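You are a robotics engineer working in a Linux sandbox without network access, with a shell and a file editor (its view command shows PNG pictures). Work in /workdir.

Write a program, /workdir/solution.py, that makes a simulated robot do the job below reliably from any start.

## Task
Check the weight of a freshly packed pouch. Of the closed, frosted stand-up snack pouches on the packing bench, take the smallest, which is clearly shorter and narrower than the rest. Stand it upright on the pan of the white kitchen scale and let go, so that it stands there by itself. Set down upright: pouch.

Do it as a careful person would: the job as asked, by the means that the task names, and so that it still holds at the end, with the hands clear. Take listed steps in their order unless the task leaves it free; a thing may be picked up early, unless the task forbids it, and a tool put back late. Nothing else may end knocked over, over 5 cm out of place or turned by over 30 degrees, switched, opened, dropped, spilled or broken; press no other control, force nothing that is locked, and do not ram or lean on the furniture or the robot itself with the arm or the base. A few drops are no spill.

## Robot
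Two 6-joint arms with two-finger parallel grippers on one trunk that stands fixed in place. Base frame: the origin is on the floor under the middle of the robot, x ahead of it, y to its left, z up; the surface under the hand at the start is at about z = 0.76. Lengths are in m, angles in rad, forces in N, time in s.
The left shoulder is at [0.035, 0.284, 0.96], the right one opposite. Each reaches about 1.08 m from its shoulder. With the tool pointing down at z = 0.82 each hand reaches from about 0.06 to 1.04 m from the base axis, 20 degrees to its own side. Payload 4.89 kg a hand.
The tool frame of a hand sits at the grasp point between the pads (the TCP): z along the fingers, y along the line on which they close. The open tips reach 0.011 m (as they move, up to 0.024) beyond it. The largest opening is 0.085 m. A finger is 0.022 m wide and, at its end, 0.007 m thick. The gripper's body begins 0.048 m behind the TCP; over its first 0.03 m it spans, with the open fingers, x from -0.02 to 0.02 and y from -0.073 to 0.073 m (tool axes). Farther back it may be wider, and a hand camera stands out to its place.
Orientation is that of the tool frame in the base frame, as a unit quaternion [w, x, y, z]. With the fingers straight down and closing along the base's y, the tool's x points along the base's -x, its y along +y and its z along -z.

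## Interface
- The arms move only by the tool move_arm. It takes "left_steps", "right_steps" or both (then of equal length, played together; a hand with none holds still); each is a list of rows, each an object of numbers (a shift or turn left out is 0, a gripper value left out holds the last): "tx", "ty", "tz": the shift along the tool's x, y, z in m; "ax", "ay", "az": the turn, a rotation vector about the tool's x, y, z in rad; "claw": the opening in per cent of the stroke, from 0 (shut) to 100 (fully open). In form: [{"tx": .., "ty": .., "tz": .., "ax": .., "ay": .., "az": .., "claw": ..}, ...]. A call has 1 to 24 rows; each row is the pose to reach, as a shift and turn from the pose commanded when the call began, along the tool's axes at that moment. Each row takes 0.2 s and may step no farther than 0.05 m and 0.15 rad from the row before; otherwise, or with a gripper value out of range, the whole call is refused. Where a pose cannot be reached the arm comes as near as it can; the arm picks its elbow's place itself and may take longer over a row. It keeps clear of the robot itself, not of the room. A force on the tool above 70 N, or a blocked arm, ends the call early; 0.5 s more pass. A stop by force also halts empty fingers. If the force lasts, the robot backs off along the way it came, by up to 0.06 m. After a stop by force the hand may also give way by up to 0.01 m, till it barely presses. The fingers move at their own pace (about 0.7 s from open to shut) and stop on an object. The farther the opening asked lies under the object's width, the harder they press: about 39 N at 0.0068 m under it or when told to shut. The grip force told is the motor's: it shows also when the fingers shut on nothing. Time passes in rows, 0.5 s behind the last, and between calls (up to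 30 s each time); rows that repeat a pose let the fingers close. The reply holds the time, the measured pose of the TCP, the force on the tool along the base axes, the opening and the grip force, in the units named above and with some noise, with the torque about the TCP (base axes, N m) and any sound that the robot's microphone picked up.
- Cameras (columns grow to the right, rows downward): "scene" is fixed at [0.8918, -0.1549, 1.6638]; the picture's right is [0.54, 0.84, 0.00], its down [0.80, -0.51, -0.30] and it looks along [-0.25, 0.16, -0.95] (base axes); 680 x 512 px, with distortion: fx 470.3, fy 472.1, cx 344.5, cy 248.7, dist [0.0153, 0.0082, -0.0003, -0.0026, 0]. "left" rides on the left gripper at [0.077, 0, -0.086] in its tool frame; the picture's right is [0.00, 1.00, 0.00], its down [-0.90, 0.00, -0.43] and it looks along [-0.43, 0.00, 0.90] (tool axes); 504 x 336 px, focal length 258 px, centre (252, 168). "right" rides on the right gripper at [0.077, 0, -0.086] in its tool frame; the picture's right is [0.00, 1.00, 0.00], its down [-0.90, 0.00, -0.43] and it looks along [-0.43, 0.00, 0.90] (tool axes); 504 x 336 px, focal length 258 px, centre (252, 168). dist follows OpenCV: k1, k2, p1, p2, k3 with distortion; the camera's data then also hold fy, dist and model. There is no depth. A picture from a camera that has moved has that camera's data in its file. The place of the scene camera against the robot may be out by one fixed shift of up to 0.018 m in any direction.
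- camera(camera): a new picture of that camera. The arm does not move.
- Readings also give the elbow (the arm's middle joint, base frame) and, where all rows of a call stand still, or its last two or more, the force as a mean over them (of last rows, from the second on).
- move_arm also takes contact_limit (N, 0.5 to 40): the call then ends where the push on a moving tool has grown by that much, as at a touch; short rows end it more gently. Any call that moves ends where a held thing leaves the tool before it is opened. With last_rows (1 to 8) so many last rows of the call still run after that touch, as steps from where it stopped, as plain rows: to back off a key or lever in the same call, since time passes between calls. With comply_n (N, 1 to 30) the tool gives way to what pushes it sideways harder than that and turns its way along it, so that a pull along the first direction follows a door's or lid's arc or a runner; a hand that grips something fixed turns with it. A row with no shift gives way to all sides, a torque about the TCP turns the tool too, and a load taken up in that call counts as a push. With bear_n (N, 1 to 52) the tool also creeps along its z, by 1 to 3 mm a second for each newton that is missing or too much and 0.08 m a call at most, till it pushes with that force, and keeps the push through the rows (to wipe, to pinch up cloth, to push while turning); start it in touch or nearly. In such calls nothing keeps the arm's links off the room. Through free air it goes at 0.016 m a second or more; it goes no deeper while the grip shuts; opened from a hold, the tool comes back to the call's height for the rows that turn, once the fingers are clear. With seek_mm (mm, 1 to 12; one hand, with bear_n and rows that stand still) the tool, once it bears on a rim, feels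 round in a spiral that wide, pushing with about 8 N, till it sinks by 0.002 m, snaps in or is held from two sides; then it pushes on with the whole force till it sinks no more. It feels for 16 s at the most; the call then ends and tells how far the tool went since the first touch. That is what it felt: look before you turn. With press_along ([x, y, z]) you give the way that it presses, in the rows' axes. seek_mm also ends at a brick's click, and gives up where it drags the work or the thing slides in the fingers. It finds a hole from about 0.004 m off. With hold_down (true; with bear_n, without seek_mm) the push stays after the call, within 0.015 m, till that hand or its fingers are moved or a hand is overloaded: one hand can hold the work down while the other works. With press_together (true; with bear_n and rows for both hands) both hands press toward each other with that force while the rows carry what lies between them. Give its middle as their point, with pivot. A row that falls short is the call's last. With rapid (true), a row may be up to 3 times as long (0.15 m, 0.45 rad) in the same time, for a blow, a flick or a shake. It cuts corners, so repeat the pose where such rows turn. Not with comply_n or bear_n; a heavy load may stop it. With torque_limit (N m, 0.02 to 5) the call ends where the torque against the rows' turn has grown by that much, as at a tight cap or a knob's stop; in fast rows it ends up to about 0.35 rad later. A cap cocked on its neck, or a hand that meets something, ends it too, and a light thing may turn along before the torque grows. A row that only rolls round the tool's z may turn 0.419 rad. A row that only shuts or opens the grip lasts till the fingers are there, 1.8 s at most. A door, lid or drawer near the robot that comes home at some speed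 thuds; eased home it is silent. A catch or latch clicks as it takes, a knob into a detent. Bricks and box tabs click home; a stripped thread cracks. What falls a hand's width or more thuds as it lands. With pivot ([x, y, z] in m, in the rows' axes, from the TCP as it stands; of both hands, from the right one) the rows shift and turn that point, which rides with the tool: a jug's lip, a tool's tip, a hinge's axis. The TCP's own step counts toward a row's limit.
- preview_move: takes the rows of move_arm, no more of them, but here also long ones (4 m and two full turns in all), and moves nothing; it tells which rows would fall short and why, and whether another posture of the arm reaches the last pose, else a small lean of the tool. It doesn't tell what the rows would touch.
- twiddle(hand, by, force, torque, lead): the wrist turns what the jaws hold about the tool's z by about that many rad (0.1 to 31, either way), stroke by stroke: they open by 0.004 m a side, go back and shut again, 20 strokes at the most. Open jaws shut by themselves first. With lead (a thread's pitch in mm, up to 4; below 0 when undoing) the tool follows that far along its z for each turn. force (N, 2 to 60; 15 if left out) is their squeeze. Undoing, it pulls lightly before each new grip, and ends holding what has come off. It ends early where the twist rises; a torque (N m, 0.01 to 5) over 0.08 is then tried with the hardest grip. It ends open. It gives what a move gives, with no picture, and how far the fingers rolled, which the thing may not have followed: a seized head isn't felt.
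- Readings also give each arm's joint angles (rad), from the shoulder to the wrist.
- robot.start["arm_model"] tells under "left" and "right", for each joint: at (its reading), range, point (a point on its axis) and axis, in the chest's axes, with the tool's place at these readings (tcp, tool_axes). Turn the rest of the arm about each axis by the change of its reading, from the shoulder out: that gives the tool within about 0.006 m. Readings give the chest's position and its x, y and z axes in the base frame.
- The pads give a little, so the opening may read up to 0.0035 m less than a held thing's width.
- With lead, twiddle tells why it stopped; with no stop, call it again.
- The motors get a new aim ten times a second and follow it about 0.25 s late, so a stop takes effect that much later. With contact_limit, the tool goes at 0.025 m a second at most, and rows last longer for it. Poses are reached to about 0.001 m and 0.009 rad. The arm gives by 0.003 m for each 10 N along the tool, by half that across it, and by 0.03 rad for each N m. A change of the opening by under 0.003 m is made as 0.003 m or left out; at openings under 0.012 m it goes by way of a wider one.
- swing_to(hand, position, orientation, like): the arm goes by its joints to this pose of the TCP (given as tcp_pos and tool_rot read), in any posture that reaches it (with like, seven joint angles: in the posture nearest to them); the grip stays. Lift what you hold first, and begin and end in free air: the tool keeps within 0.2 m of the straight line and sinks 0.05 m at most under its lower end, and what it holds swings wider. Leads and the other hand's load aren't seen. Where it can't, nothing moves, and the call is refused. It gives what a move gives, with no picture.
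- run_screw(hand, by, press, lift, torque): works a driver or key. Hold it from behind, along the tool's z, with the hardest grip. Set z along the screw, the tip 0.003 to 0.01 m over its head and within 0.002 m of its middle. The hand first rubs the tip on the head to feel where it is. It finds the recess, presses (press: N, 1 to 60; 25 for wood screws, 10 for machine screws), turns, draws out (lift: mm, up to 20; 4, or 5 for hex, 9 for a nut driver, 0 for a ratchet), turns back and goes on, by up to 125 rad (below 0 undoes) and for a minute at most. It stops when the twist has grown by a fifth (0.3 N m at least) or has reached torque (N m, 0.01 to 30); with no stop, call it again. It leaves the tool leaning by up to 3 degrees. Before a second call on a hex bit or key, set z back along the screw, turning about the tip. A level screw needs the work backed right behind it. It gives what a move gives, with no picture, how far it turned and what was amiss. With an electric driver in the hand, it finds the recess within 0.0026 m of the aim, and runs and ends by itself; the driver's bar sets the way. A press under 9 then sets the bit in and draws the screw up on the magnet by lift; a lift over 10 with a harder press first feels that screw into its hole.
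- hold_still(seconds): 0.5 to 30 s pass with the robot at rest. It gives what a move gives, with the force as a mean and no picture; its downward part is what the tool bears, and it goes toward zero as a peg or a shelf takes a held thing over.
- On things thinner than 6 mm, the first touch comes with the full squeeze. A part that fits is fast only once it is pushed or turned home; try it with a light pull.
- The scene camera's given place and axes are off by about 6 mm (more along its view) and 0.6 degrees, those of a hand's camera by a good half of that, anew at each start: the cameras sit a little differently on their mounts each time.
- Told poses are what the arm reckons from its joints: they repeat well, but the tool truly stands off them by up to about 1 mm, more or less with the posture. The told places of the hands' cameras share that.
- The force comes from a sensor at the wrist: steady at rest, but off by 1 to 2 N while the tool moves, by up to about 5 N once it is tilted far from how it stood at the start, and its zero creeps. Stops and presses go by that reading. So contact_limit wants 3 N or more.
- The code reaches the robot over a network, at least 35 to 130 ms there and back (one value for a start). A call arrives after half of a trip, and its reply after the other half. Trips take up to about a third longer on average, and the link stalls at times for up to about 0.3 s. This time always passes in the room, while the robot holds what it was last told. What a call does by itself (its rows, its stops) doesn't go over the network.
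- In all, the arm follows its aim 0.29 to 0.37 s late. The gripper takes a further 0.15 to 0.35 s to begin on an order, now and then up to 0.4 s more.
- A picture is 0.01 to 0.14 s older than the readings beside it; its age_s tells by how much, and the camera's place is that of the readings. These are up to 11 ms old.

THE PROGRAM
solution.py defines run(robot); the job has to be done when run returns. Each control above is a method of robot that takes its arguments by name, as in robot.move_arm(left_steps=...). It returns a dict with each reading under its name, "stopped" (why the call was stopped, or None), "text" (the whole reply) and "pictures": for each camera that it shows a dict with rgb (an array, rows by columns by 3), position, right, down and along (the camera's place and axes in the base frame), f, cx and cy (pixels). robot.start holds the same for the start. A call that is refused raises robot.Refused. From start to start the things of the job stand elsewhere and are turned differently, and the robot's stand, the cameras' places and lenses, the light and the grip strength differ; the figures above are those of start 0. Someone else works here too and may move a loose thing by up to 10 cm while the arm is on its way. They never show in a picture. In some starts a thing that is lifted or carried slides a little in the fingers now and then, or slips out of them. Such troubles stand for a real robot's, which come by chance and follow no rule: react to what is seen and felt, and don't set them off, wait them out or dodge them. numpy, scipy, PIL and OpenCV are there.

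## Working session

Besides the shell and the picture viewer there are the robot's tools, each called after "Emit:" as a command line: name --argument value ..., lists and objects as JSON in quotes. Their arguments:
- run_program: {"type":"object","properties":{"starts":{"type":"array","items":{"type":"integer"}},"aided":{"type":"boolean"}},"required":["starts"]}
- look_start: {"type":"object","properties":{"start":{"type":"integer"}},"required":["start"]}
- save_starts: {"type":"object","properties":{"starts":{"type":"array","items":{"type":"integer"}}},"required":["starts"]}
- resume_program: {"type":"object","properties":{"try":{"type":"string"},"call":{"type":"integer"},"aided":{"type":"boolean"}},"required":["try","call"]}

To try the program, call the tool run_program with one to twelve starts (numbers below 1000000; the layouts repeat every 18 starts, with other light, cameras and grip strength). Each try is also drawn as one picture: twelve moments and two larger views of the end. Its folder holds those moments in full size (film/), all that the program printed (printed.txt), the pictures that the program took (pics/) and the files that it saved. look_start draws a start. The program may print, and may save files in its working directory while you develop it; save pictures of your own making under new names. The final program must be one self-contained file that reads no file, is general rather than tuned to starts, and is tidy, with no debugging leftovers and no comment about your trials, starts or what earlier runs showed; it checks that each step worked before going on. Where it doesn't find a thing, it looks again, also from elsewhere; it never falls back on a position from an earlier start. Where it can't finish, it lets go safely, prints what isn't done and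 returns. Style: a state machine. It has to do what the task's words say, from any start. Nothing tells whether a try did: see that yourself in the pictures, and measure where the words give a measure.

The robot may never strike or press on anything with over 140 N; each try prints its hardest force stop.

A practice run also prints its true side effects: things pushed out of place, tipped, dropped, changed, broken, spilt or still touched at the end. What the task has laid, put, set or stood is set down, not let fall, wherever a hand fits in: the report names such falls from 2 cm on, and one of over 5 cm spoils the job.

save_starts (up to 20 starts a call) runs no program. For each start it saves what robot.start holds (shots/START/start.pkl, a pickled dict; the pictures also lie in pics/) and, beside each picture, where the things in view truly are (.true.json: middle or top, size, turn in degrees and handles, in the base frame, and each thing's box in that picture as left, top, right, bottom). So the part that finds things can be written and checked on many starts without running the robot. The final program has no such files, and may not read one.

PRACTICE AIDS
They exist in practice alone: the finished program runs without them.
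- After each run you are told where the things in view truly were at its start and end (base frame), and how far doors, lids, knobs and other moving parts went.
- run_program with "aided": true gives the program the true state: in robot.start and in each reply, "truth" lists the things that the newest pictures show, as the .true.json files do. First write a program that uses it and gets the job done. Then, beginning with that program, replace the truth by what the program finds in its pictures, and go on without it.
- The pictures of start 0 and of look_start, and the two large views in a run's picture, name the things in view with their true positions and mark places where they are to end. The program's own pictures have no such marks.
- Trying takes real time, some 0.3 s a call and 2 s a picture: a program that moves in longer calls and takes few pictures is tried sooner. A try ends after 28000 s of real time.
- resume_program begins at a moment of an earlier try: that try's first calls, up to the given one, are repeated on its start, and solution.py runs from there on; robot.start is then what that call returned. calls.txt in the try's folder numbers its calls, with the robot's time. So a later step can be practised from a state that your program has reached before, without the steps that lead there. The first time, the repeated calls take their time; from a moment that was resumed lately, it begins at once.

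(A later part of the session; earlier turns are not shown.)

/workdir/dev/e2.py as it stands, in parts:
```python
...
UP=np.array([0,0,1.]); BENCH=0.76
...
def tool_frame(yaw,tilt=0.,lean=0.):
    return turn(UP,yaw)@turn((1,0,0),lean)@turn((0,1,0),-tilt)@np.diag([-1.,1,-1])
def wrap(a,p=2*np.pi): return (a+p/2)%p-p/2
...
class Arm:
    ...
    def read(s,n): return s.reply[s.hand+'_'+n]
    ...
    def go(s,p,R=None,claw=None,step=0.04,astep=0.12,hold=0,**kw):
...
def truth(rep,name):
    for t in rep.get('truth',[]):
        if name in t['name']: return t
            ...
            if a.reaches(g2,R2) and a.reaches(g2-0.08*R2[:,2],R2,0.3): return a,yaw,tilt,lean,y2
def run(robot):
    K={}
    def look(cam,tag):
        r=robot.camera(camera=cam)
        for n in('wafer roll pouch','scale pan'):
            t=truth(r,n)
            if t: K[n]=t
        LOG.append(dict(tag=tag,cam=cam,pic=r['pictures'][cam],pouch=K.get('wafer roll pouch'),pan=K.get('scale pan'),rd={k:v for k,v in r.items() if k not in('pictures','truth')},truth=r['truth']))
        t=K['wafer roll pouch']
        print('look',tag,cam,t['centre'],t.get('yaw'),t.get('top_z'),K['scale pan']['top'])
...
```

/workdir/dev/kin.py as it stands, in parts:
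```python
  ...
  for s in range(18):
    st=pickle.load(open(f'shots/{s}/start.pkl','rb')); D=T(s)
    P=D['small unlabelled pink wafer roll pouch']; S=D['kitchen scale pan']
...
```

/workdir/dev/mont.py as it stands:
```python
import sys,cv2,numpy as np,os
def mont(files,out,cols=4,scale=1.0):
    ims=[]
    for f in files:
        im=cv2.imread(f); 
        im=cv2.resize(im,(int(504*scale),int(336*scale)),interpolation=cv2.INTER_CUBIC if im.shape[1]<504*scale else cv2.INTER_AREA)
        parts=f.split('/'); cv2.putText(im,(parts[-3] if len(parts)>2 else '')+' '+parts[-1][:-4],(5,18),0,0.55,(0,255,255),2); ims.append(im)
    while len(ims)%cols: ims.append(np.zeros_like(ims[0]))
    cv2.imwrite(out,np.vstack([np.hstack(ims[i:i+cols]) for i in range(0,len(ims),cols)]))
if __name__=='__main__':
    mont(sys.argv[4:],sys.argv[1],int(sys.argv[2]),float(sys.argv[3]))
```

View /workdir/pics/a.png

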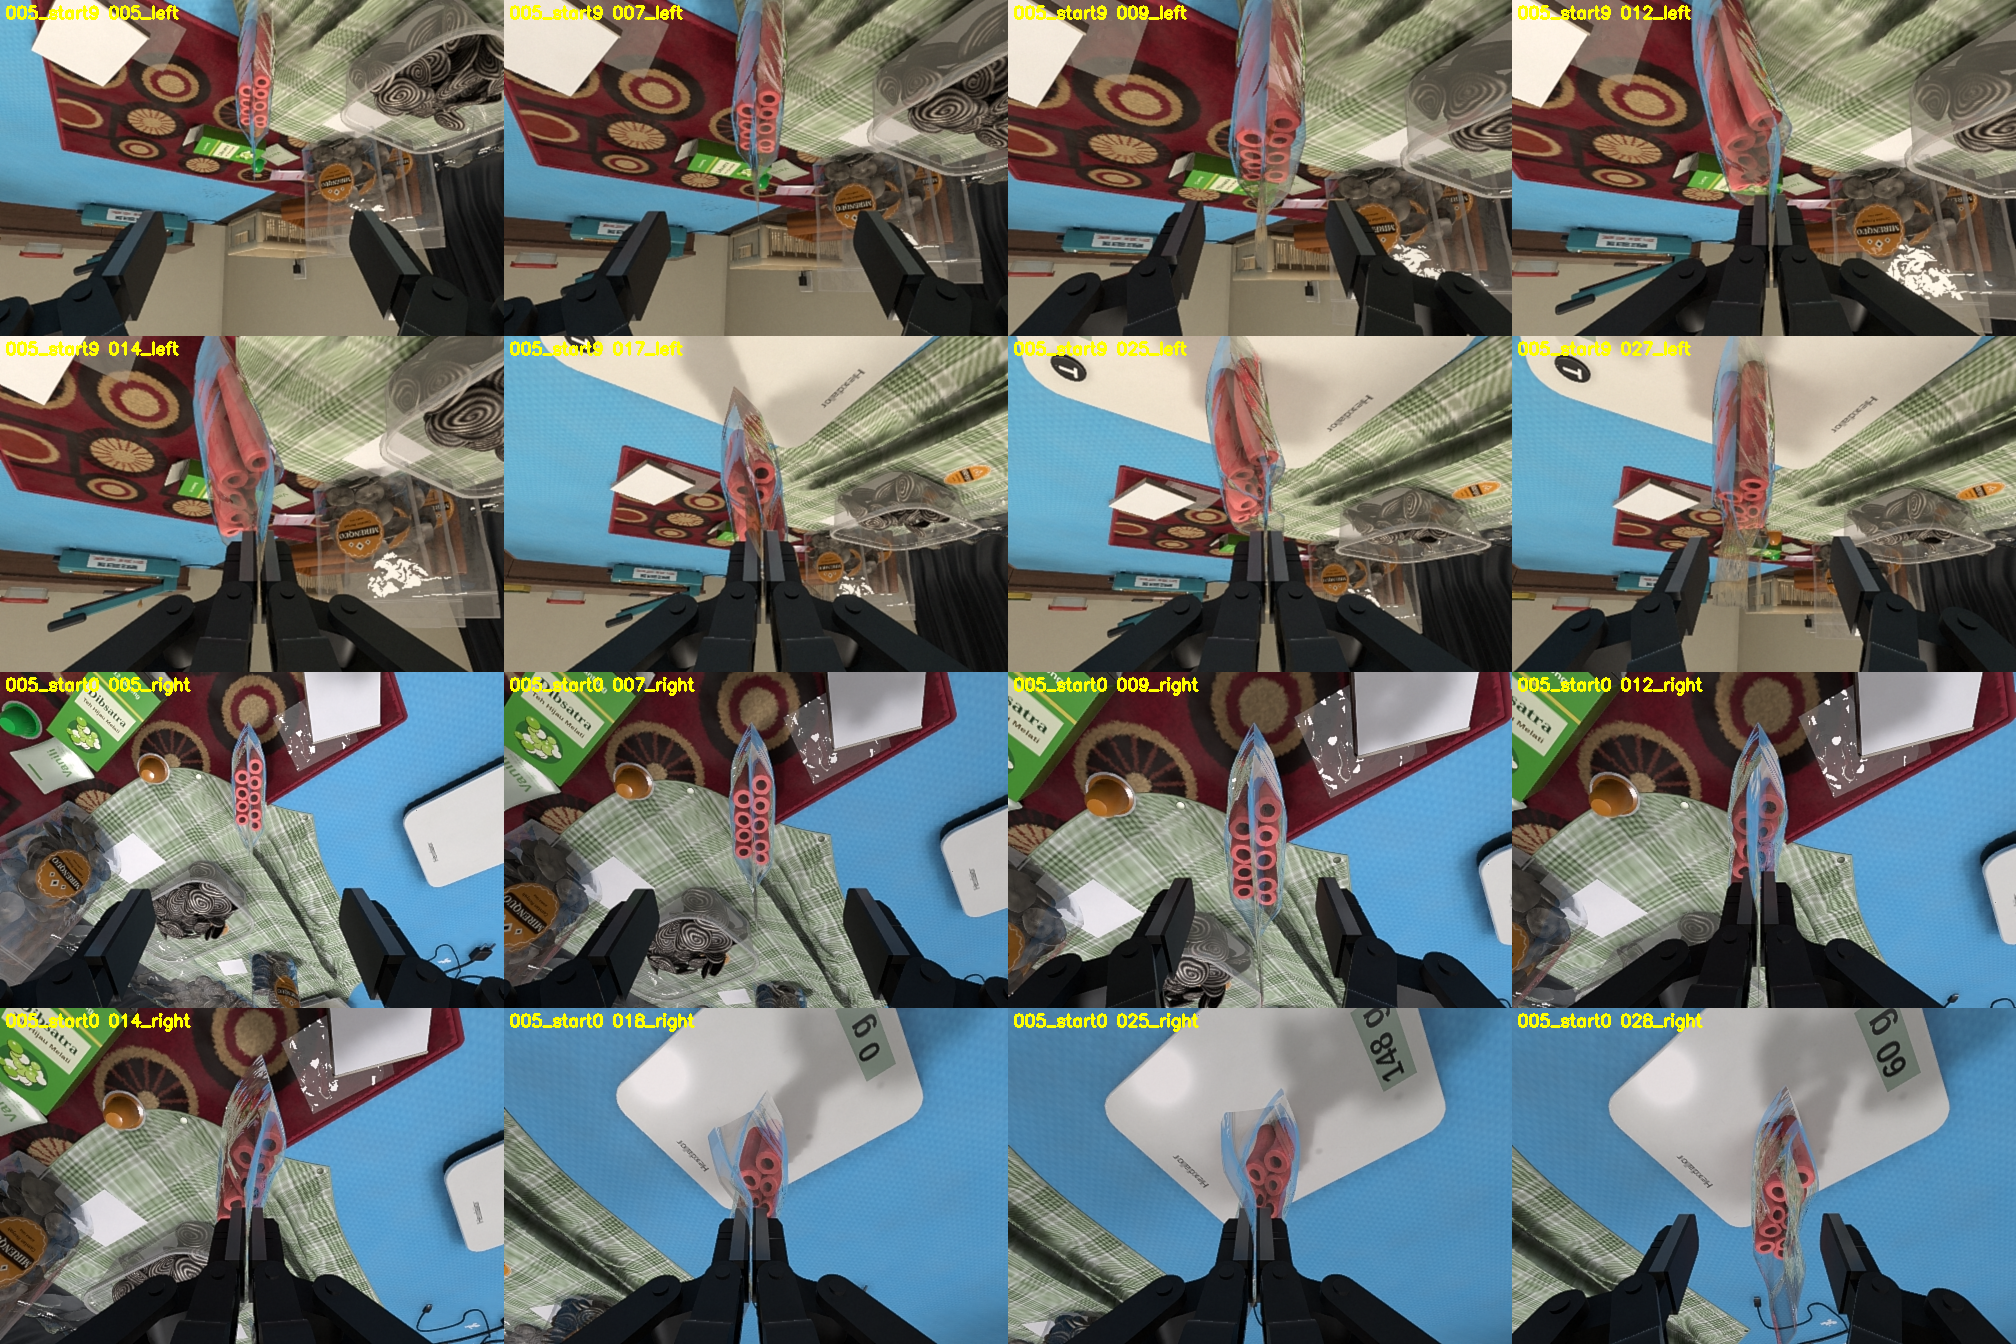

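View /workdir/runs/005_start9/film.png

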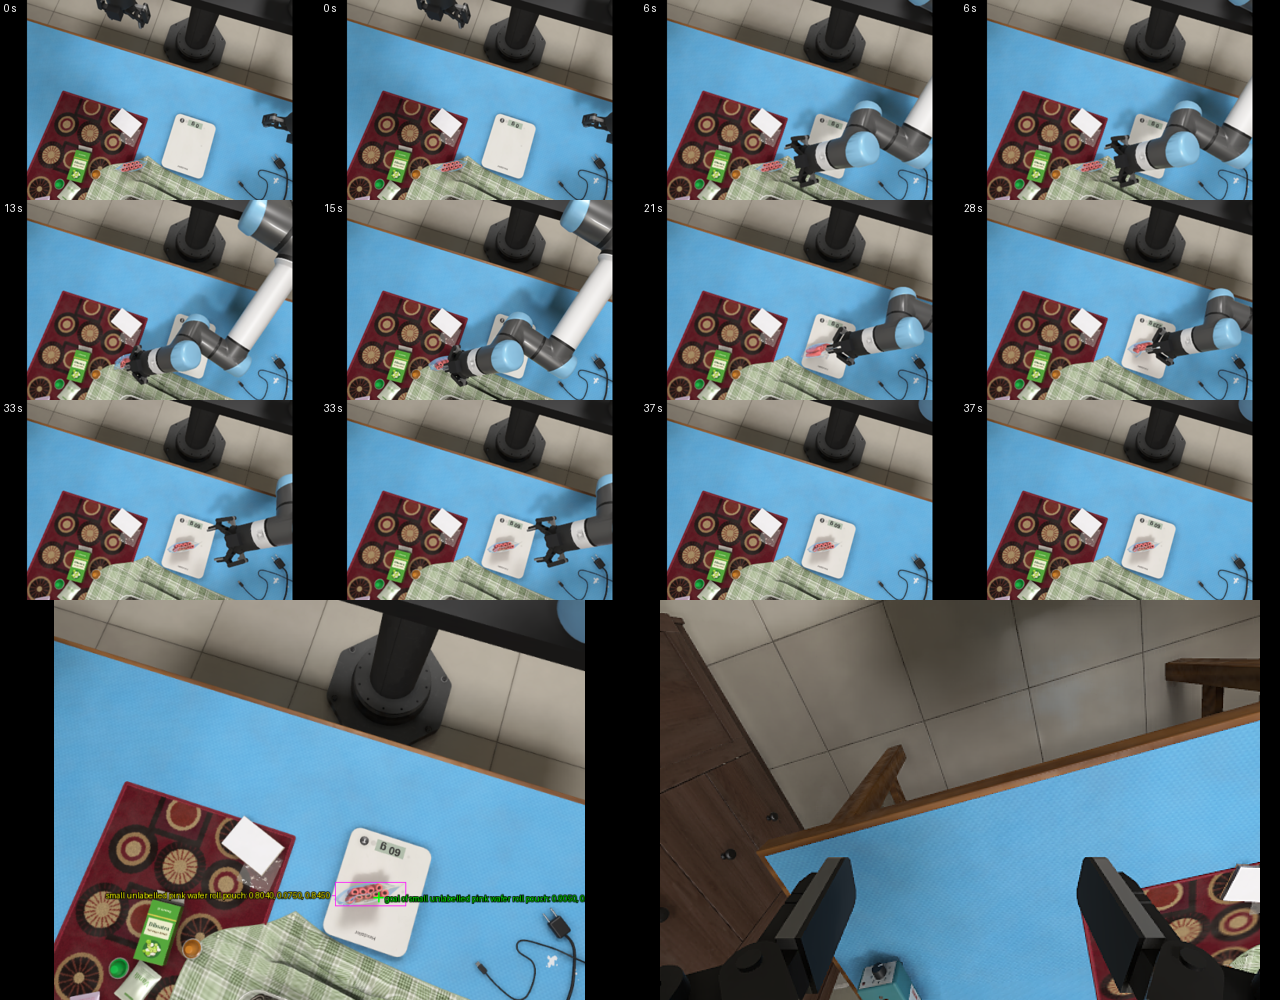

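```bash
cd /workdir; python3 - <<'EOF'
s=open('dev/e2.py').read()
open('dev/lib2.py','w').write(s[:s.index('def run(robot)')])
EOF
cat > dev/e3.py <<'EOF'
def run(robot):
    a,b=[Arm(robot,h) for h in('right','left')]
    P=truth(robot.start,'wafer roll pouch'); c=np.array(P['centre']); yaw=np.radians(wrap(P['yaw'],180))
    b.go([0.70,0.13,1.02],tool_frame(np.radians(-65),np.radians(45)))
    b.go([0.73,0.09,0.88])
    def see(tag):
        nonlocal c,yaw
        t=truth(robot.camera(camera='left'),'wafer roll pouch')
        cc=np.array(t['centre']); u=np.array([np.cos(yaw),np.sin(yaw),0]); v=np.cross(UP,u)
        print('SEE',tag,'along %.0f across %.0f below %.0f top %.0f'%((cc-a.p)@u*1e3,(cc-a.p)@v*1e3,(a.p-cc)[2]*1e3,(t.get('top_z',0)-a.p[2])*1e3),a.read('opening'),a.read('gripper_force'))
        return t
    for tilt,depth,claw in [(0,0.012,5),(20,0.012,5),(35,0.012,5),(20,0.012,3),(20,0.004,0),(20,0.004,5)]:
        t=see('before'); c=np.array(t['centre'])
        if 'corners' in t:
            C=np.array(t['corners'])[:,:2]; d=np.linalg.svd(C-C.mean(0))[2][0]; yaw=wrap(np.arctan2(d[1],d[0]),np.pi)
        print('CASE',tilt,depth,claw,c,np.degrees(yaw))
        R=tool_frame(yaw,np.radians(tilt)); g=np.array([c[0],c[1],0.895-depth])
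        a.go(g+0.06*UP,R,claw=70); a.go(g,step=0.015); a.go(g,claw=claw,hold=2); see('shut')
        a.go(g+0.04*UP,step=0.008,hold=3); see('up')
        a.go(a.p+[-0.0,-0.06,0],step=0.015); a.go(a.p+[0,0.06,0],step=0.015); see('moved')
        a.go(g,step=0.005,hold=3); a.go(g,claw=70,hold=2); a.go(g+0.06*UP)
    see('end')
EOF
cat dev/lib2.py dev/e3.py > solution.py
```

```text
(no output)
```

Emit:
run_program --starts '[2]' --aided true

```text
start 2: the program ran to its end; ended at 114 s after 81 calls; force stops 0; side effects: pink pouch tipped; small unlabelled pink wafer roll pouch was let fall 3 cm into its place; picture: runs/006_start2/film.png
truly, at the start (base frame, m): small unlabelled pink wafer roll pouch middle [0.795, -0.104, 0.827], turned 9.0 degrees; kitchen scale pan top [0.692, 0.05, 0.778], turned -90.0 degrees; kitchen scale tare button middle [0.588, -0.005, 0.779], slid to -0.0 (shut 0.0, open 0.002); kitchen scale middle [0.674, 0.05, 0.769], turned -90.0 degrees; memo pad middle [0.779, -0.22, 0.764], turned -110.0 degrees; clear wrapper middle [0.821, -0.19, 0.76], its own corners [[0.788, -0.151, 0.76], [0.78, -0.22, 0.76], [0.855, -0.228, 0.76], [0.862, -0.159, 0.76]], 100% lying open
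truly, at the end (base frame, m): small unlabelled pink wafer roll pouch middle [0.782, -0.226, 0.784]; kitchen scale pan top [0.692, 0.05, 0.778], turned -90.0 degrees; kitchen scale middle [0.674, 0.05, 0.769], turned -90.0 degrees; memo pad middle [0.779, -0.22, 0.764], turned -110.0 degrees; kitchen scale tare button middle [0.588, -0.005, 0.779], slid to -0.0 (shut 0.0, open 0.002); clear wrapper middle [0.821, -0.19, 0.76], its own corners [[0.788, -0.151, 0.76], [0.78, -0.22, 0.76], [0.855, -0.228, 0.76], [0.862, -0.159, 0.76]], 100% lying open; tea carton flap middle [0.927, -0.338, 0.768], turned to 52.0 degrees (shut 0.0, open 88.0); charging cable tip middle [0.864, 0.284, 0.763], turned -122.0 degrees; jelly cup middle [1.005, -0.264, 0.772], turned -90.0 degrees; tea carton middle [0.993, -0.334, 0.772], turned 94.0 degrees; mains lead plug middle [0.737, 0.403, 0.767], turned -128.0 degrees; spiral biscuit middle [1.052, -0.087, 0.791], turned 128.0 degrees; spiral biscuit middle [1.057, -0.113, 0.777], turned 137.0 degrees; spiral biscuit middle [1.051, -0.09, 0.778], turned -111.0 degrees; spiral biscuit middle [1.078, -0.087, 0.805], turned -81.0 degrees; spiral biscuit middle [1.069, -0.061, 0.801], turned 151.0 degrees
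truly, parts that move: kitchen scale tare button slides from 0 (shut) to 2 (open) mm: -0 at the start, -0 to -0 on the way, -0 at the end; tea carton flap turns from 0 (shut) to 88 (open) degrees: 52 at the start, 52 to 52 on the way, 52 at the end
 0.1 None t 81.0 []
go right [ 0.782 -0.226  0.891] got [0.782, -0.2262, 0.891] F [1.4, -0.6, -0.7] [1.19, -0.67, -0.44] op 0.0 34.3 None t 83.3 []
SEE shut along 0 across 0 below 107 top -86 0.0 34.3
go right [ 0.782 -0.226  0.931] got [0.7819, -0.2262, 0.9306] F [1.2, -0.6, -1.2] [1.39, -0.55, -1.08] op 0.0 33.9 None t 86.0 []
SEE up along 0 across 0 below 147 top -126 0.0 33.9
go right [ 0.782 -0.286  0.931] got [0.7815, -0.2861, 0.9308] F [1.0, -0.4, -0.9] None op 0.0 33.7 None t 87.8 []
go right [ 0.782 -0.226  0.931] got [0.7821, -0.2261, 0.9308] F [1.6, -0.8, -0.7] None op 0.0 34.2 None t 89.4 []
SEE moved along 0 across 0 below 147 top -126 0.0 34.2
go right [ 0.782 -0.226  0.891] got [0.7825, -0.226, 0.8911] F [1.2, -0.6, -0.7] [1.3, -0.59, -0.79] op 0.0 34.0 None t 92.6 []
go right [ 0.782 -0.226  0.891] got [0.7824, -0.2259, 0.8911] F [1.2, -0.6, -0.9] [1.25, -0.66, -0.75] op 0.0601 0.0 None t 94.8 []
go right [ 0.782 -0.226  0.951] got [0.7824, -0.226, 0.9509] F [1.5, -0.3, -0.9] None op 0.0601 0.0 None t 95.9 []
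SEE before along 0 across 0 below 167 top -146 0.0601 0.0
CASE 20 0.004 5 [ 0.782 -0.226  0.784] 87.8334714038149
go right [ 0.782 -0.226  0.951] got [0.7823, -0.226, 0.9508] F [1.2, -0.5, -0.7] [1.32, -0.41, -0.67] op 0.0601 0.1 None t 97.0 []
go right [ 0.782 -0.226  0.891] got [0.7825, -0.2259, 0.8913] F [0.7, -0.6, -0.5] None op 0.0601 0.1 None t 98.7 []
go right [ 0.782 -0.226  0.891] got [0.7825, -0.2259, 0.8914] F [1.0, -0.7, -0.9] [1.01, -0.44, -0.64] op 0.0044 0.1 None t 100.8 []
SEE shut along 0 across 0 below 107 top -86 0.0044 0.1
go right [ 0.782 -0.226  0.931] got [0.782, -0.226, 0.9312] F [1.5, -0.6, -1.1] [1.47, -0.76, -0.88] op 0.0044 0.0 None t 103.5 []
SEE up along 0 across 0 below 147 top -126 0.0044 0.0
go right [ 0.782 -0.286  0.931] got [0.7815, -0.2858, 0.9312] F [1.1, -0.3, -0.6] None op 0.0044 0.0 None t 105.4 []
go right [ 0.782 -0.226  0.931] got [0.782, -0.2259, 0.9312] F [1.3, -0.7, -0.7] None op 0.0044 0.0 None t 106.9 []
SEE moved along 0 across 0 below 147 top -126 0.0044 0.0
go right [ 0.782 -0.226  0.891] got [0.7823, -0.226, 0.8906] F [1.4, -0.6, -0.5] [1.26, -0.8, -0.56] op 0.0044 0.1 None t 110.2 []
go right [ 0.782 -0.226  0.891] got [0.7823, -0.226, 0.8907] F [1.1, -0.5, -0.5] [1.17, -0.81, -0.55] op 0.0601 0.0 None t 112.5 []
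go right [ 0.782 -0.226  0.951] got [0.7826, -0.2261, 0.9508] F [1.4, -0.6, -1.5] None op 0.0601 0.0 None t 113.6 []
SEE end along 0 across 0 below 167 top -146 0.0601 0.0
```

```bash
cd /workdir; grep -E "^(SEE|CASE|go)|stopped|sound|left the" runs/006_start2/printed.txt | cut -c1-190 | head -62; python3 dev/mont.py pics/a.png 4 1.0 $(ls runs/006_start2/pics/*left.png | tail -n +2 | head -16)
```

```text
go left [0.7  0.13 1.02] got [0.6995, 0.13, 1.0197] F [-2.5, 1.7, -0.5] None op 0.0853 0.1 None t 3.1 []
go left [0.73 0.09 0.88] got [0.73, 0.0898, 0.88] F [-2.0, 1.7, 0.0] None op 0.0853 0.1 None t 4.6 []
SEE before along 257 across 90 below 278 top -1105 0.0853 0.0
CASE 0 0.012 5 [ 0.795 -0.104  0.827] 9.0
go right [ 0.795 -0.104  0.943] got [0.7949, -0.1032, 0.9428] F [-0.1, -0.7, 0.2] None op 0.0593 0.0 None t 7.1 []
go right [ 0.795 -0.104  0.883] got [0.7949, -0.1036, 0.8834] F [0.0, -0.2, 0.2] None op 0.0593 0.2 None t 8.8 []
go right [ 0.795 -0.104  0.883] got [0.7949, -0.1036, 0.8836] F [-0.2, -0.5, 0.7] [-0.03, -0.51, 0.25] op 0.0021 5.9 None t 11.2 []
SEE shut along -3 across 0 below 57 top 11 0.0021 5.9
go right [ 0.795 -0.104  0.923] got [0.795, -0.1036, 0.9231] F [-0.6, -0.2, -0.8] [-0.56, -0.23, -0.95] op 0.0016 5.9 None t 13.8 []
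SEE up along -3 across -1 below 62 top 6 0.0016 5.9
go right [ 0.795 -0.164  0.923] got [0.7946, -0.1619, 0.9235] F [-0.1, -0.1, -0.2] None op 0.0036 0.0 stopped in row 4 (right hand): the held thing left the tool; the commanded pose is now t
stopped in row 4 (right hand): the held thing left the tool; the commanded pose is now the measured one
go right [ 0.7946 -0.1019  0.9235] got [0.7944, -0.1026, 0.9235] F [0.3, -0.9, 0.0] None op 0.0036 0.0 None t 17.1 []
SEE moved along -14 across -35 below 97 top -28 0.0036 0.0
go right [ 0.795 -0.104  0.883] got [0.795, -0.1043, 0.8828] F [0.0, -0.4, 0.3] [0.01, -0.4, 0.3] op 0.0036 0.0 None t 20.4 []
go right [ 0.795 -0.104  0.883] got [0.795, -0.1042, 0.8828] F [0.0, -0.4, 0.6] [-0.03, -0.38, 0.33] op 0.0595 0.1 None t 22.5 []
go right [ 0.795 -0.104  0.943] got [0.7951, -0.104, 0.9428] F [0.0, -0.5, -0.5] None op 0.0595 0.1 None t 23.6 []
SEE before along -14 across -33 below 116 top -48 0.0595 0.1
CASE 20 0.012 5 [ 0.786 -0.139  0.827] 3.9636424262488874
go right [ 0.786 -0.139  0.943] got [0.7862, -0.1394, 0.9427] F [0.3, 0.1, -0.9] None op 0.0595 0.2 None t 25.1 []
go right [ 0.786 -0.139  0.883] got [0.7862, -0.1395, 0.8839] F [-0.4, -0.5, -0.3] None op 0.0595 0.0 None t 26.8 []
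go right [ 0.786 -0.139  0.883] got [0.7862, -0.1396, 0.8834] F [0.3, 0.0, -0.9] [0.1, -0.17, -0.83] op 0.0016 38.0 None t 29.2 []
SEE shut along 0 across 0 below 56 top 13 0.0016 38.0
go right [ 0.786 -0.139  0.923] got [0.7859, -0.1396, 0.9179] F [0.1, -0.3, -1.4] None op 0.0021 1.2 stopped in row 6 (right hand): the held thing left the tool; the commanded pose is now th
stopped in row 6 (right hand): the held thing left the tool; the commanded pose is now the measured one
SEE up along 9 across -0 below 90 top -19 0.0021 1.2
go right [ 0.7859 -0.1996  0.9179] got [0.7861, -0.1998, 0.9182] F [1.1, -0.3, -0.3] None op 0.0021 1.1 None t 32.6 []
go right [ 0.7859 -0.1396  0.9179] got [0.7862, -0.1394, 0.9177] F [0.6, 0.1, -0.5] None op 0.0008 0.2 None t 34.1 []
SEE moved along 9 across -5 below 91 top -21 0.0008 0.2
go right [ 0.786 -0.139  0.883] got [0.786, -0.1395, 0.8833] F [0.2, 0.1, -0.4] [0.35, 0.01, -0.55] op 0.0044 0.0 None t 37.0 []
go right [ 0.786 -0.139  0.883] got [0.7859, -0.1398, 0.8825] F [0.3, -0.3, -0.7] [0.35, -0.08, -0.5] op 0.0595 0.0 None t 39.1 []
go right [ 0.786 -0.139  0.943] got [0.7862, -0.1391, 0.9427] F [0.7, 0.2, -1.1] None op 0.0595 0.0 None t 40.2 []
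SEE before along -10 across -87 below 159 top -138 0.0595 0.0
CASE 35 0.012 5 [ 0.782 -0.226  0.784] 87.8334714038149
go right [ 0.782 -0.226  0.943] got [0.7822, -0.2258, 0.9433] F [2.4, -1.2, -1.4] None op 0.0595 0.0 None t 43.7 []
go right [ 0.782 -0.226  0.883] got [0.7821, -0.2258, 0.8831] F [1.7, -0.9, -0.9] None op 0.0595 0.0 None t 45.4 []
go right [ 0.782 -0.226  0.883] got [0.7821, -0.2258, 0.8832] F [2.0, -0.6, -0.9] [1.91, -0.93, -1.07] op 0.0039 0.0 None t 47.8 []
SEE shut along 0 across 0 below 99 top -78 0.0039 0.0
go right [ 0.782 -0.226  0.923] got [0.7818, -0.2257, 0.9228] F [1.9, -0.9, -1.7] [1.85, -0.87, -1.6] op 0.0039 0.1 None t 50.5 []
SEE up along 0 across 0 below 139 top -118 0.0039 0.1
go right [ 0.782 -0.286  0.923] got [0.782, -0.2862, 0.9225] F [1.9, -0.6, -1.0] None op 0.0039 0.0 None t 52.3 []
go right [ 0.782 -0.226  0.923] got [0.7819, -0.2267, 0.9228] F [2.3, -1.5, -1.5] None op 0.0039 0.0 None t 53.8 []
SEE moved along 0 across 0 below 139 top -118 0.0039 0.0
go right [ 0.782 -0.226  0.883] got [0.782, -0.2265, 0.8832] F [2.0, -1.5, -0.9] [2.14, -1.43, -1.01] op 0.0039 0.0 None t 57.1 []
go right [ 0.782 -0.226  0.883] got [0.782, -0.2265, 0.8832] F [2.0, -1.5, -0.9] [2.06, -1.47, -0.98] op 0.0601 0.0 None t 59.0 []
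go right [ 0.782 -0.226  0.943] got [0.7817, -0.2262, 0.9424] F [2.0, -1.2, -1.7] None op 0.0601 0.0 None t 60.2 []
SEE before along 0 across 0 below 159 top -138 0.0601 0.0
CASE 20 0.012 3 [ 0.782 -0.226  0.784] 87.8334714038149
go right [ 0.782 -0.226  0.943] got [0.7819, -0.2261, 0.9427] F [1.8, -0.7, -0.5] None op 0.0601 0.1 None t 61.7 []
go right [ 0.782 -0.226  0.883] got [0.7819, -0.226, 0.8832] F [0.9, -0.5, -0.3] None op 0.0601 0.1 None t 63.4 []
go right [ 0.782 -0.226  0.883] got [0.7819, -0.226, 0.8831] F [1.0, -0.7, -0.4] [1.0, -0.65, -0.29] op 0.0029 0.0 None t 65.5 []
SEE shut along 0 across 0 below 99 top -78 0.0029 0.0
go right [ 0.782 -0.226  0.923] got [0.7819, -0.226, 0.9229] F [1.5, -0.3, -0.5] [1.28, -0.54, -0.43] op 0.0029 0.0 None t 68.2 []
SEE up along 0 across 0 below 139 top -118 0.0029 0.0
go right [ 0.782 -0.286  0.923] got [0.7819, -0.2862, 0.9231] F [2.0, -0.7, -0.8] None op 0.0029 0.0 None t 70.1 []
go right [ 0.782 -0.226  0.923] got [0.7824, -0.2261, 0.923] F [1.7, -1.1, -0.8] None op 0.0029 0.0 None t 71.6 []
SEE moved along 0 across 0 below 139 top -118 0.0029 0.0
go right [ 0.782 -0.226  0.883] got [0.7822, -0.2265, 0.8828] F [1.4, -0.2, -0.5] [1.75, -0.32, -0.46] op 0.0029 0.0 None t 74.9 []
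go right [ 0.782 -0.226  0.883] got [0.7822, -0.2265, 0.8829] F [1.6, -0.3, -0.6] [1.68, -0.26, -0.34] op 0.0595 0.0 None t 77.0 []
go right [ 0.782 -0.226  0.943] got [0.782, -0.2263, 0.9432] F [1.0, -0.8, -1.1] None op 0.0595 0.0 None t 78.1 []
SEE before along 0 across 0 below 159 top -138 0.0595 0.0
CASE 20 0.004 0 [ 0.782 -0.226  0.784] 87.8334714038149
```

View /workdir/pics/a.png

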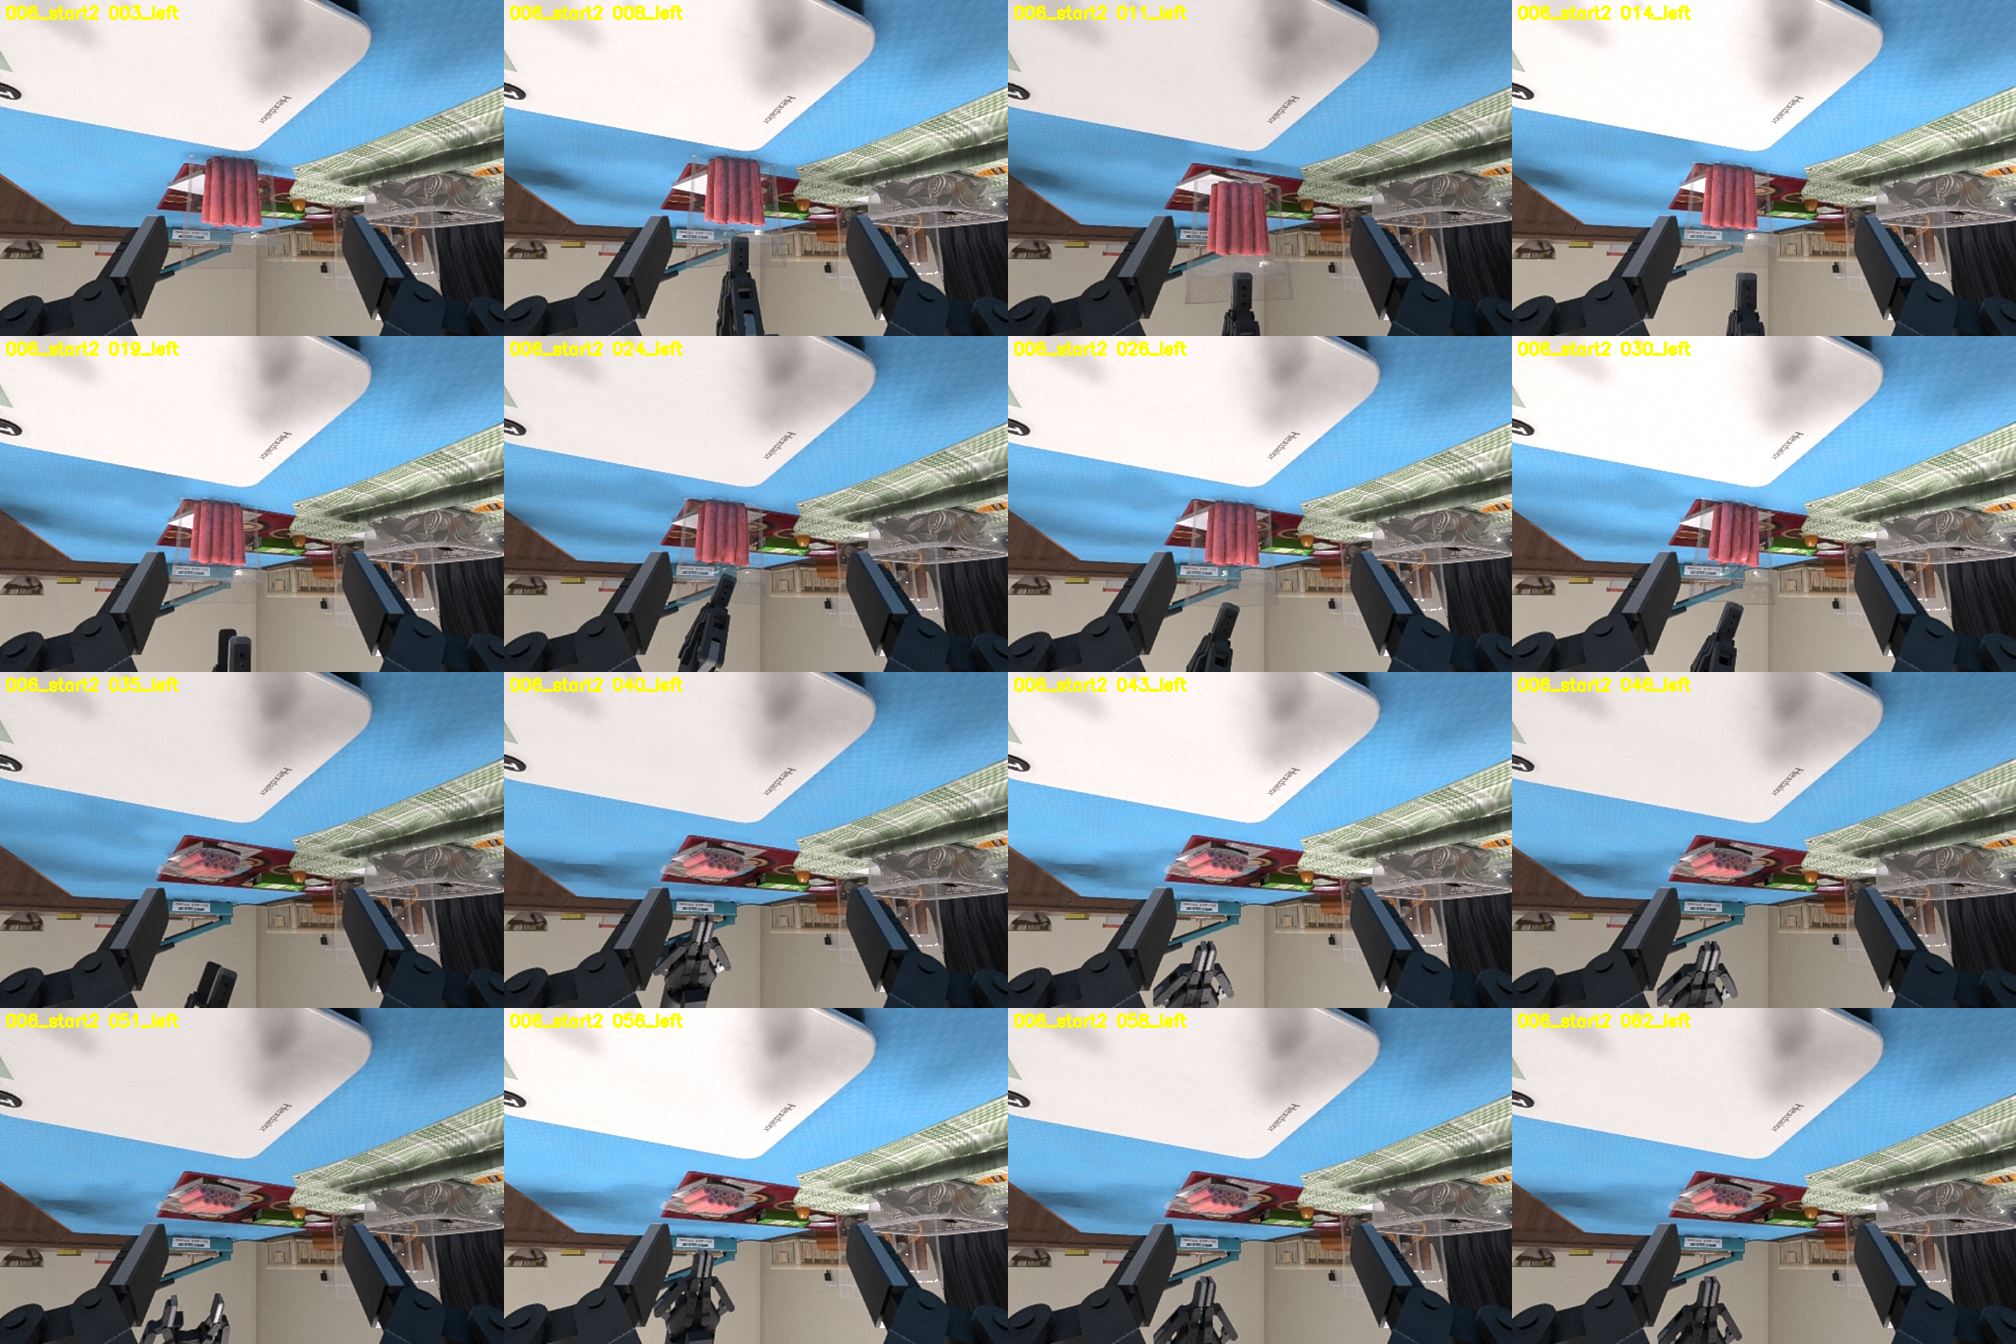

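```bash
cd /workdir; cat > dev/geo.py <<'EOF'
import numpy as np, cv2, json, pickle, glob
def load(png):
    d=json.load(open(png[:-4]+'.json')); d={k:(np.array(v) if isinstance(v,list) else v) for k,v in d.items()}
    d['rgb']=cv2.imread(png)[...,::-1].copy(); return d
def project(pic,P):
    d=np.asarray(P)-pic['position']; z=d@pic['along']; x=d@pic['right']/z; y=d@pic['down']/z
    if 'dist' in pic:
        k1,k2,p1,p2,k3=pic['dist']; r=x*x+y*y; g=1+r*(k1+r*(k2+r*k3))
        x,y=x*g+2*p1*x*y+p2*(r+2*x*x),y*g+p1*(r+2*y*y)+2*p2*x*y
    return np.stack([pic['f']*x+pic['cx'],pic.get('fy',pic['f'])*y+pic['cy']],-1)
def plane(pic,o,u,v,n=300,res=0.0005):
    a=(np.arange(n)-n/2)*res
    P=o+a[None,:,None]*u-a[:,None,None]*v
    m=project(pic,P).astype(np.float32)
    return cv2.remap(pic['rgb'],m[...,0],m[...,1],cv2.INTER_CUBIC)
def grid(im,step=20):
    im=im.copy(); n=im.shape[0]
    for i in range(n//2%step,n,step):
        for j in range(n//2%step,n,step): im[i,j]=(255,255,0)
    im[n//2,::3]=(0,255,0); im[::3,n//2]=(0,255,0)
    return im
if __name__=='__main__':
    rows=[]
    c=np.array([0.732,-0.026,0]); y=np.radians(151); u=np.array([np.cos(y),np.sin(y),0]); v=np.array([-u[1],u[0],0])
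    for z in (0.84,0.85,0.86):
        rows.append(np.hstack([grid(plane(load(f'runs/003_start1/pics/{k}_right.png'),c+[0,0,z],u,v)) for k in('002','004','006','009')]))
    c=np.array([0.795,-0.104,0.83]); y=np.radians(9); u=np.array([np.cos(y),np.sin(y),0]); v=np.array([-u[1],u[0],0])
    rows.append(np.hstack([grid(plane(load(f'runs/006_start2/pics/{k}_left.png'),c+v*o,u,np.array([0,0,1.]))) for k,o in(('003',0.007),('008',0.007),('008',0),('011',0))]))
    cv2.imwrite('pics/a.png',cv2.resize(np.vstack(rows)[...,::-1],None,fx=1.25,fy=1.25))
EOF
python3 dev/geo.py
```

```text
(no output)
```

View /workdir/pics/a.png

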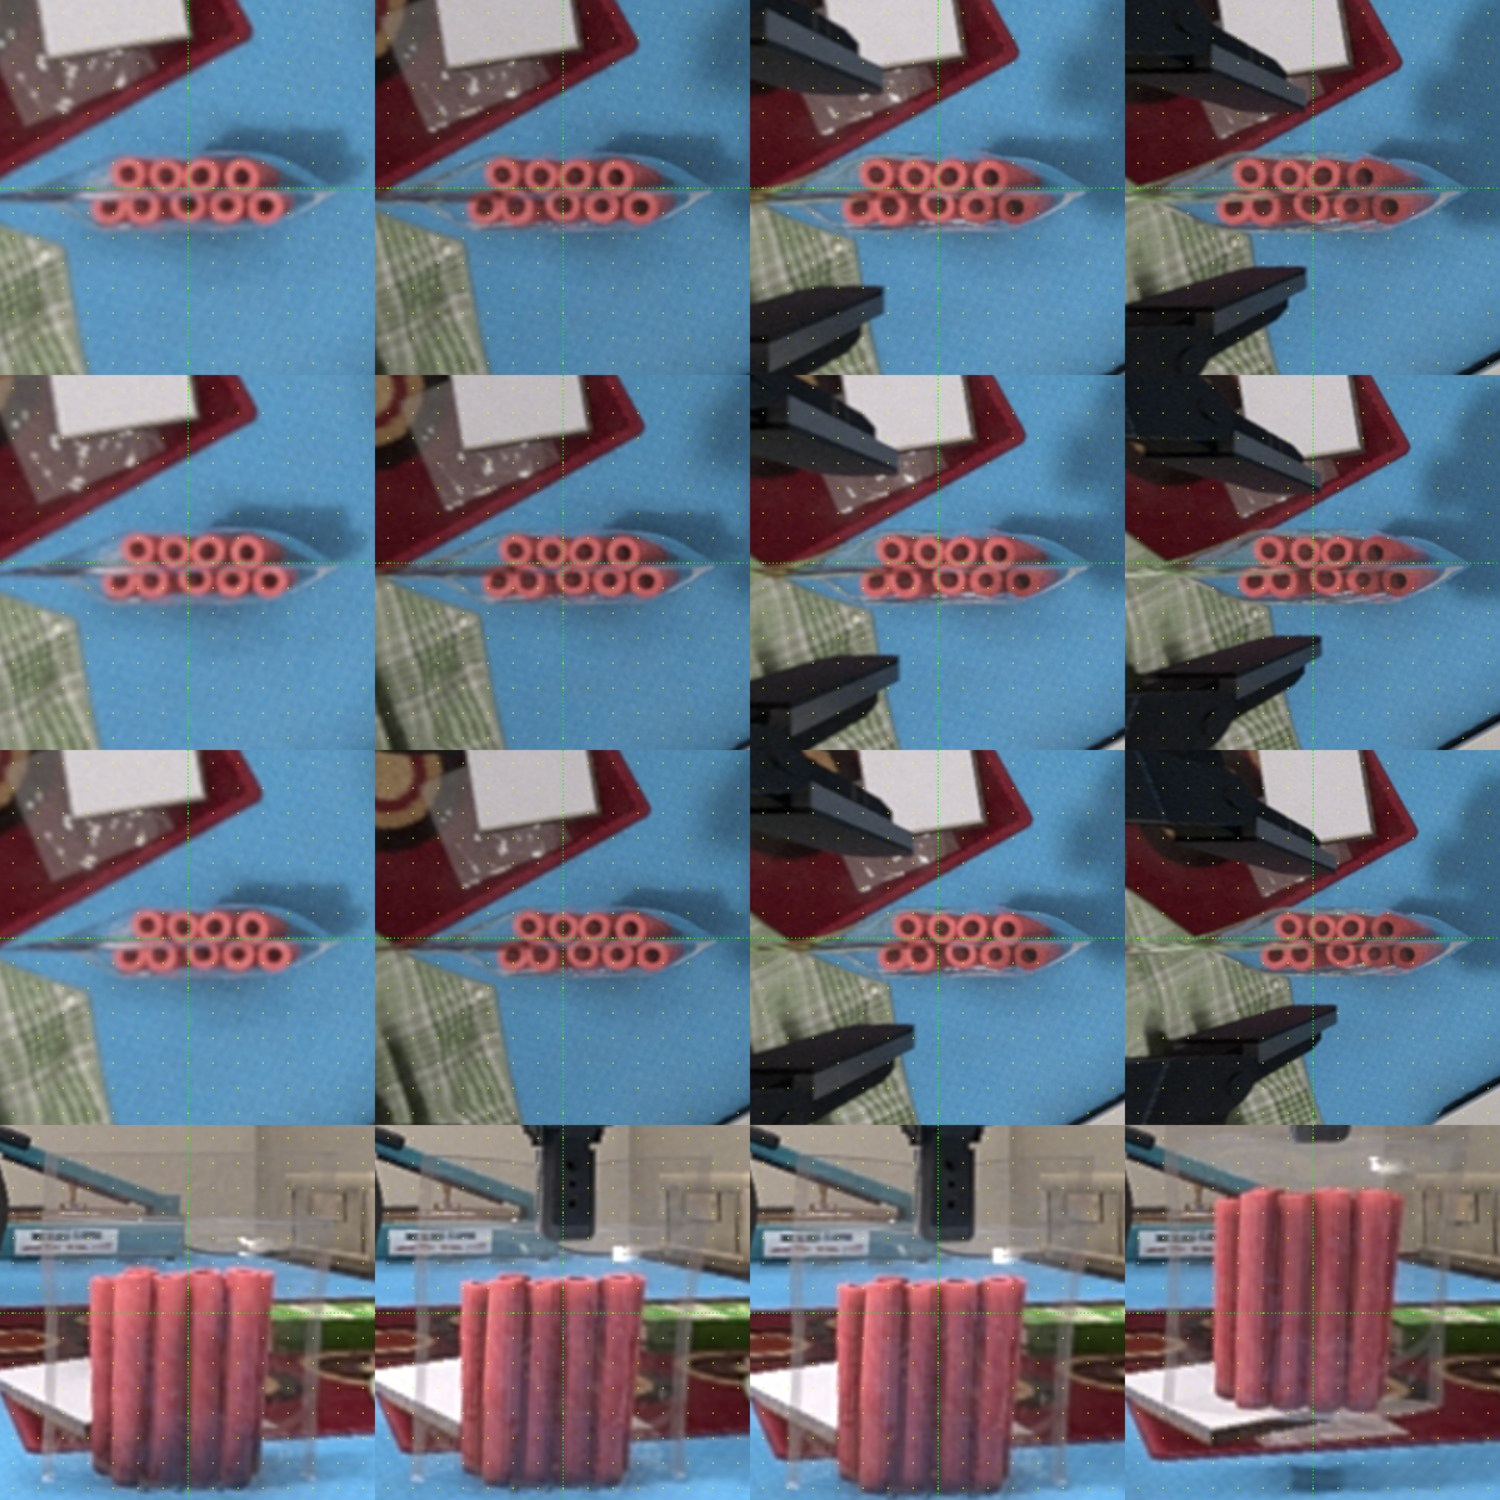

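```bash
cd /workdir; cat > dev/data.py <<'EOF'
import sys; sys.path.insert(0,'dev')
from geo import *
import os
def dataset(runs=True,shots=True):
    out=[]
    if shots:
      for d in sorted(glob.glob('shots/*'),key=lambda s:int(s.split('/')[1])):
        st=pickle.load(open(d+'/start.pkl','rb')); D={}
        for c in ['scene','left','right']:
            for t in json.load(open(f'{d}/pics/000_{c}.true.json'))['things']: D.setdefault(t['name'],t)
        for c in ['scene','left','right']:
            out.append(dict(name=f'{d[6:]}{c[0]}',tag='start',cam=c,pic=st['pictures'][c],pouch=D['small unlabelled pink wafer roll pouch'],pan=D['kitchen scale pan'],rd=st))
    if runs:
      for f in sorted(glob.glob('runs/*/log.pkl')):
        for i,e in enumerate(pickle.load(open(f,'rb'))):
            e['name']=f.split('/')[1].replace('start','')+':%d%s'%(i,e['tag']); out.append(e)
    return out
EOF
cat > dev/col.py <<'EOF'
from data import *
D=[e for e in dataset() if 'yaw' in e['pouch']]
pos=[];neg=[]
for e in D:
    pic=e['pic']; P=e['pouch']; c=np.array(P['centre']); y=np.radians(P['yaw']); u=np.array([np.cos(y),np.sin(y),0]); v=np.array([-u[1],u[0],0])
    pts=np.array([[c[0],c[1],z]+a*u+b*v for z in(0.762,0.843) for a in(-.036,.036) for b in(-.013,.013)])
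    h=cv2.convexHull(project(pic,pts).astype(np.int32)); m=np.zeros(pic['rgb'].shape[:2],np.uint8); cv2.fillConvexPoly(m,h,1)
    big=cv2.dilate(m,np.ones((31,31),np.uint8))
    f=cv2.GaussianBlur(pic['rgb'].astype(np.float32),(0,0),0.8)+8
    ref=np.percentile(f.max(2),75)
    F=np.stack([np.log(f[...,0]/f[...,1]),np.log(f[...,2]/f[...,1]),f[...,0]/ref],-1)
    red=F[...,0]>0.15
    pos.append(F[(big>0)&red&(m>0)]); neg.append(F[(big==0)&red][::5])
pos=np.vstack(pos);neg=np.vstack(neg)
def H(i,j,ri,rj):
    a=np.histogram2d(pos[:,j],pos[:,i],120,[rj,ri])[0]; b=np.histogram2d(neg[:,j],neg[:,i],120,[rj,ri])[0]
    im=np.zeros((120,120,3),np.uint8); im[...,1]=255*(a/a.max())**0.45; im[...,2]=255*(b/b.max())**0.3
    im=cv2.resize(im[::-1],(720,720),interpolation=0)
    for t in np.arange(-2,2,0.2):
        x=int((t-ri[0])/(ri[1]-ri[0])*720); y=720-int((t-rj[0])/(rj[1]-rj[0])*720)
        cv2.line(im,(x,0),(x,720),(70,70,70)); cv2.line(im,(0,y),(720,y),(70,70,70)); cv2.putText(im,'%.1f'%t,(x,715),0,0.4,(255,255,255)); cv2.putText(im,'%.1f'%t,(0,y),0,0.4,(255,255,255))
    return im
cv2.imwrite('pics/a.png',np.hstack([H(0,1,(0,1.6),(-0.9,0.7)),H(0,2,(0,1.6),(0,1.6))]))
EOF
PYTHONPATH=dev python3 dev/col.py
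```

```text
Traceback (most recent call last):
  File "/workdir/dev/col.py", line 1, in <module>
    from data import *
  File "/workdir/dev/data.py", line 2, in <module>
    from geo import *
  File "/workdir/dev/geo.py", line 1, in <module>
    import numpy as np, cv2, json, pickle, glob
ModuleNotFoundError: No module named 'cv2'
```

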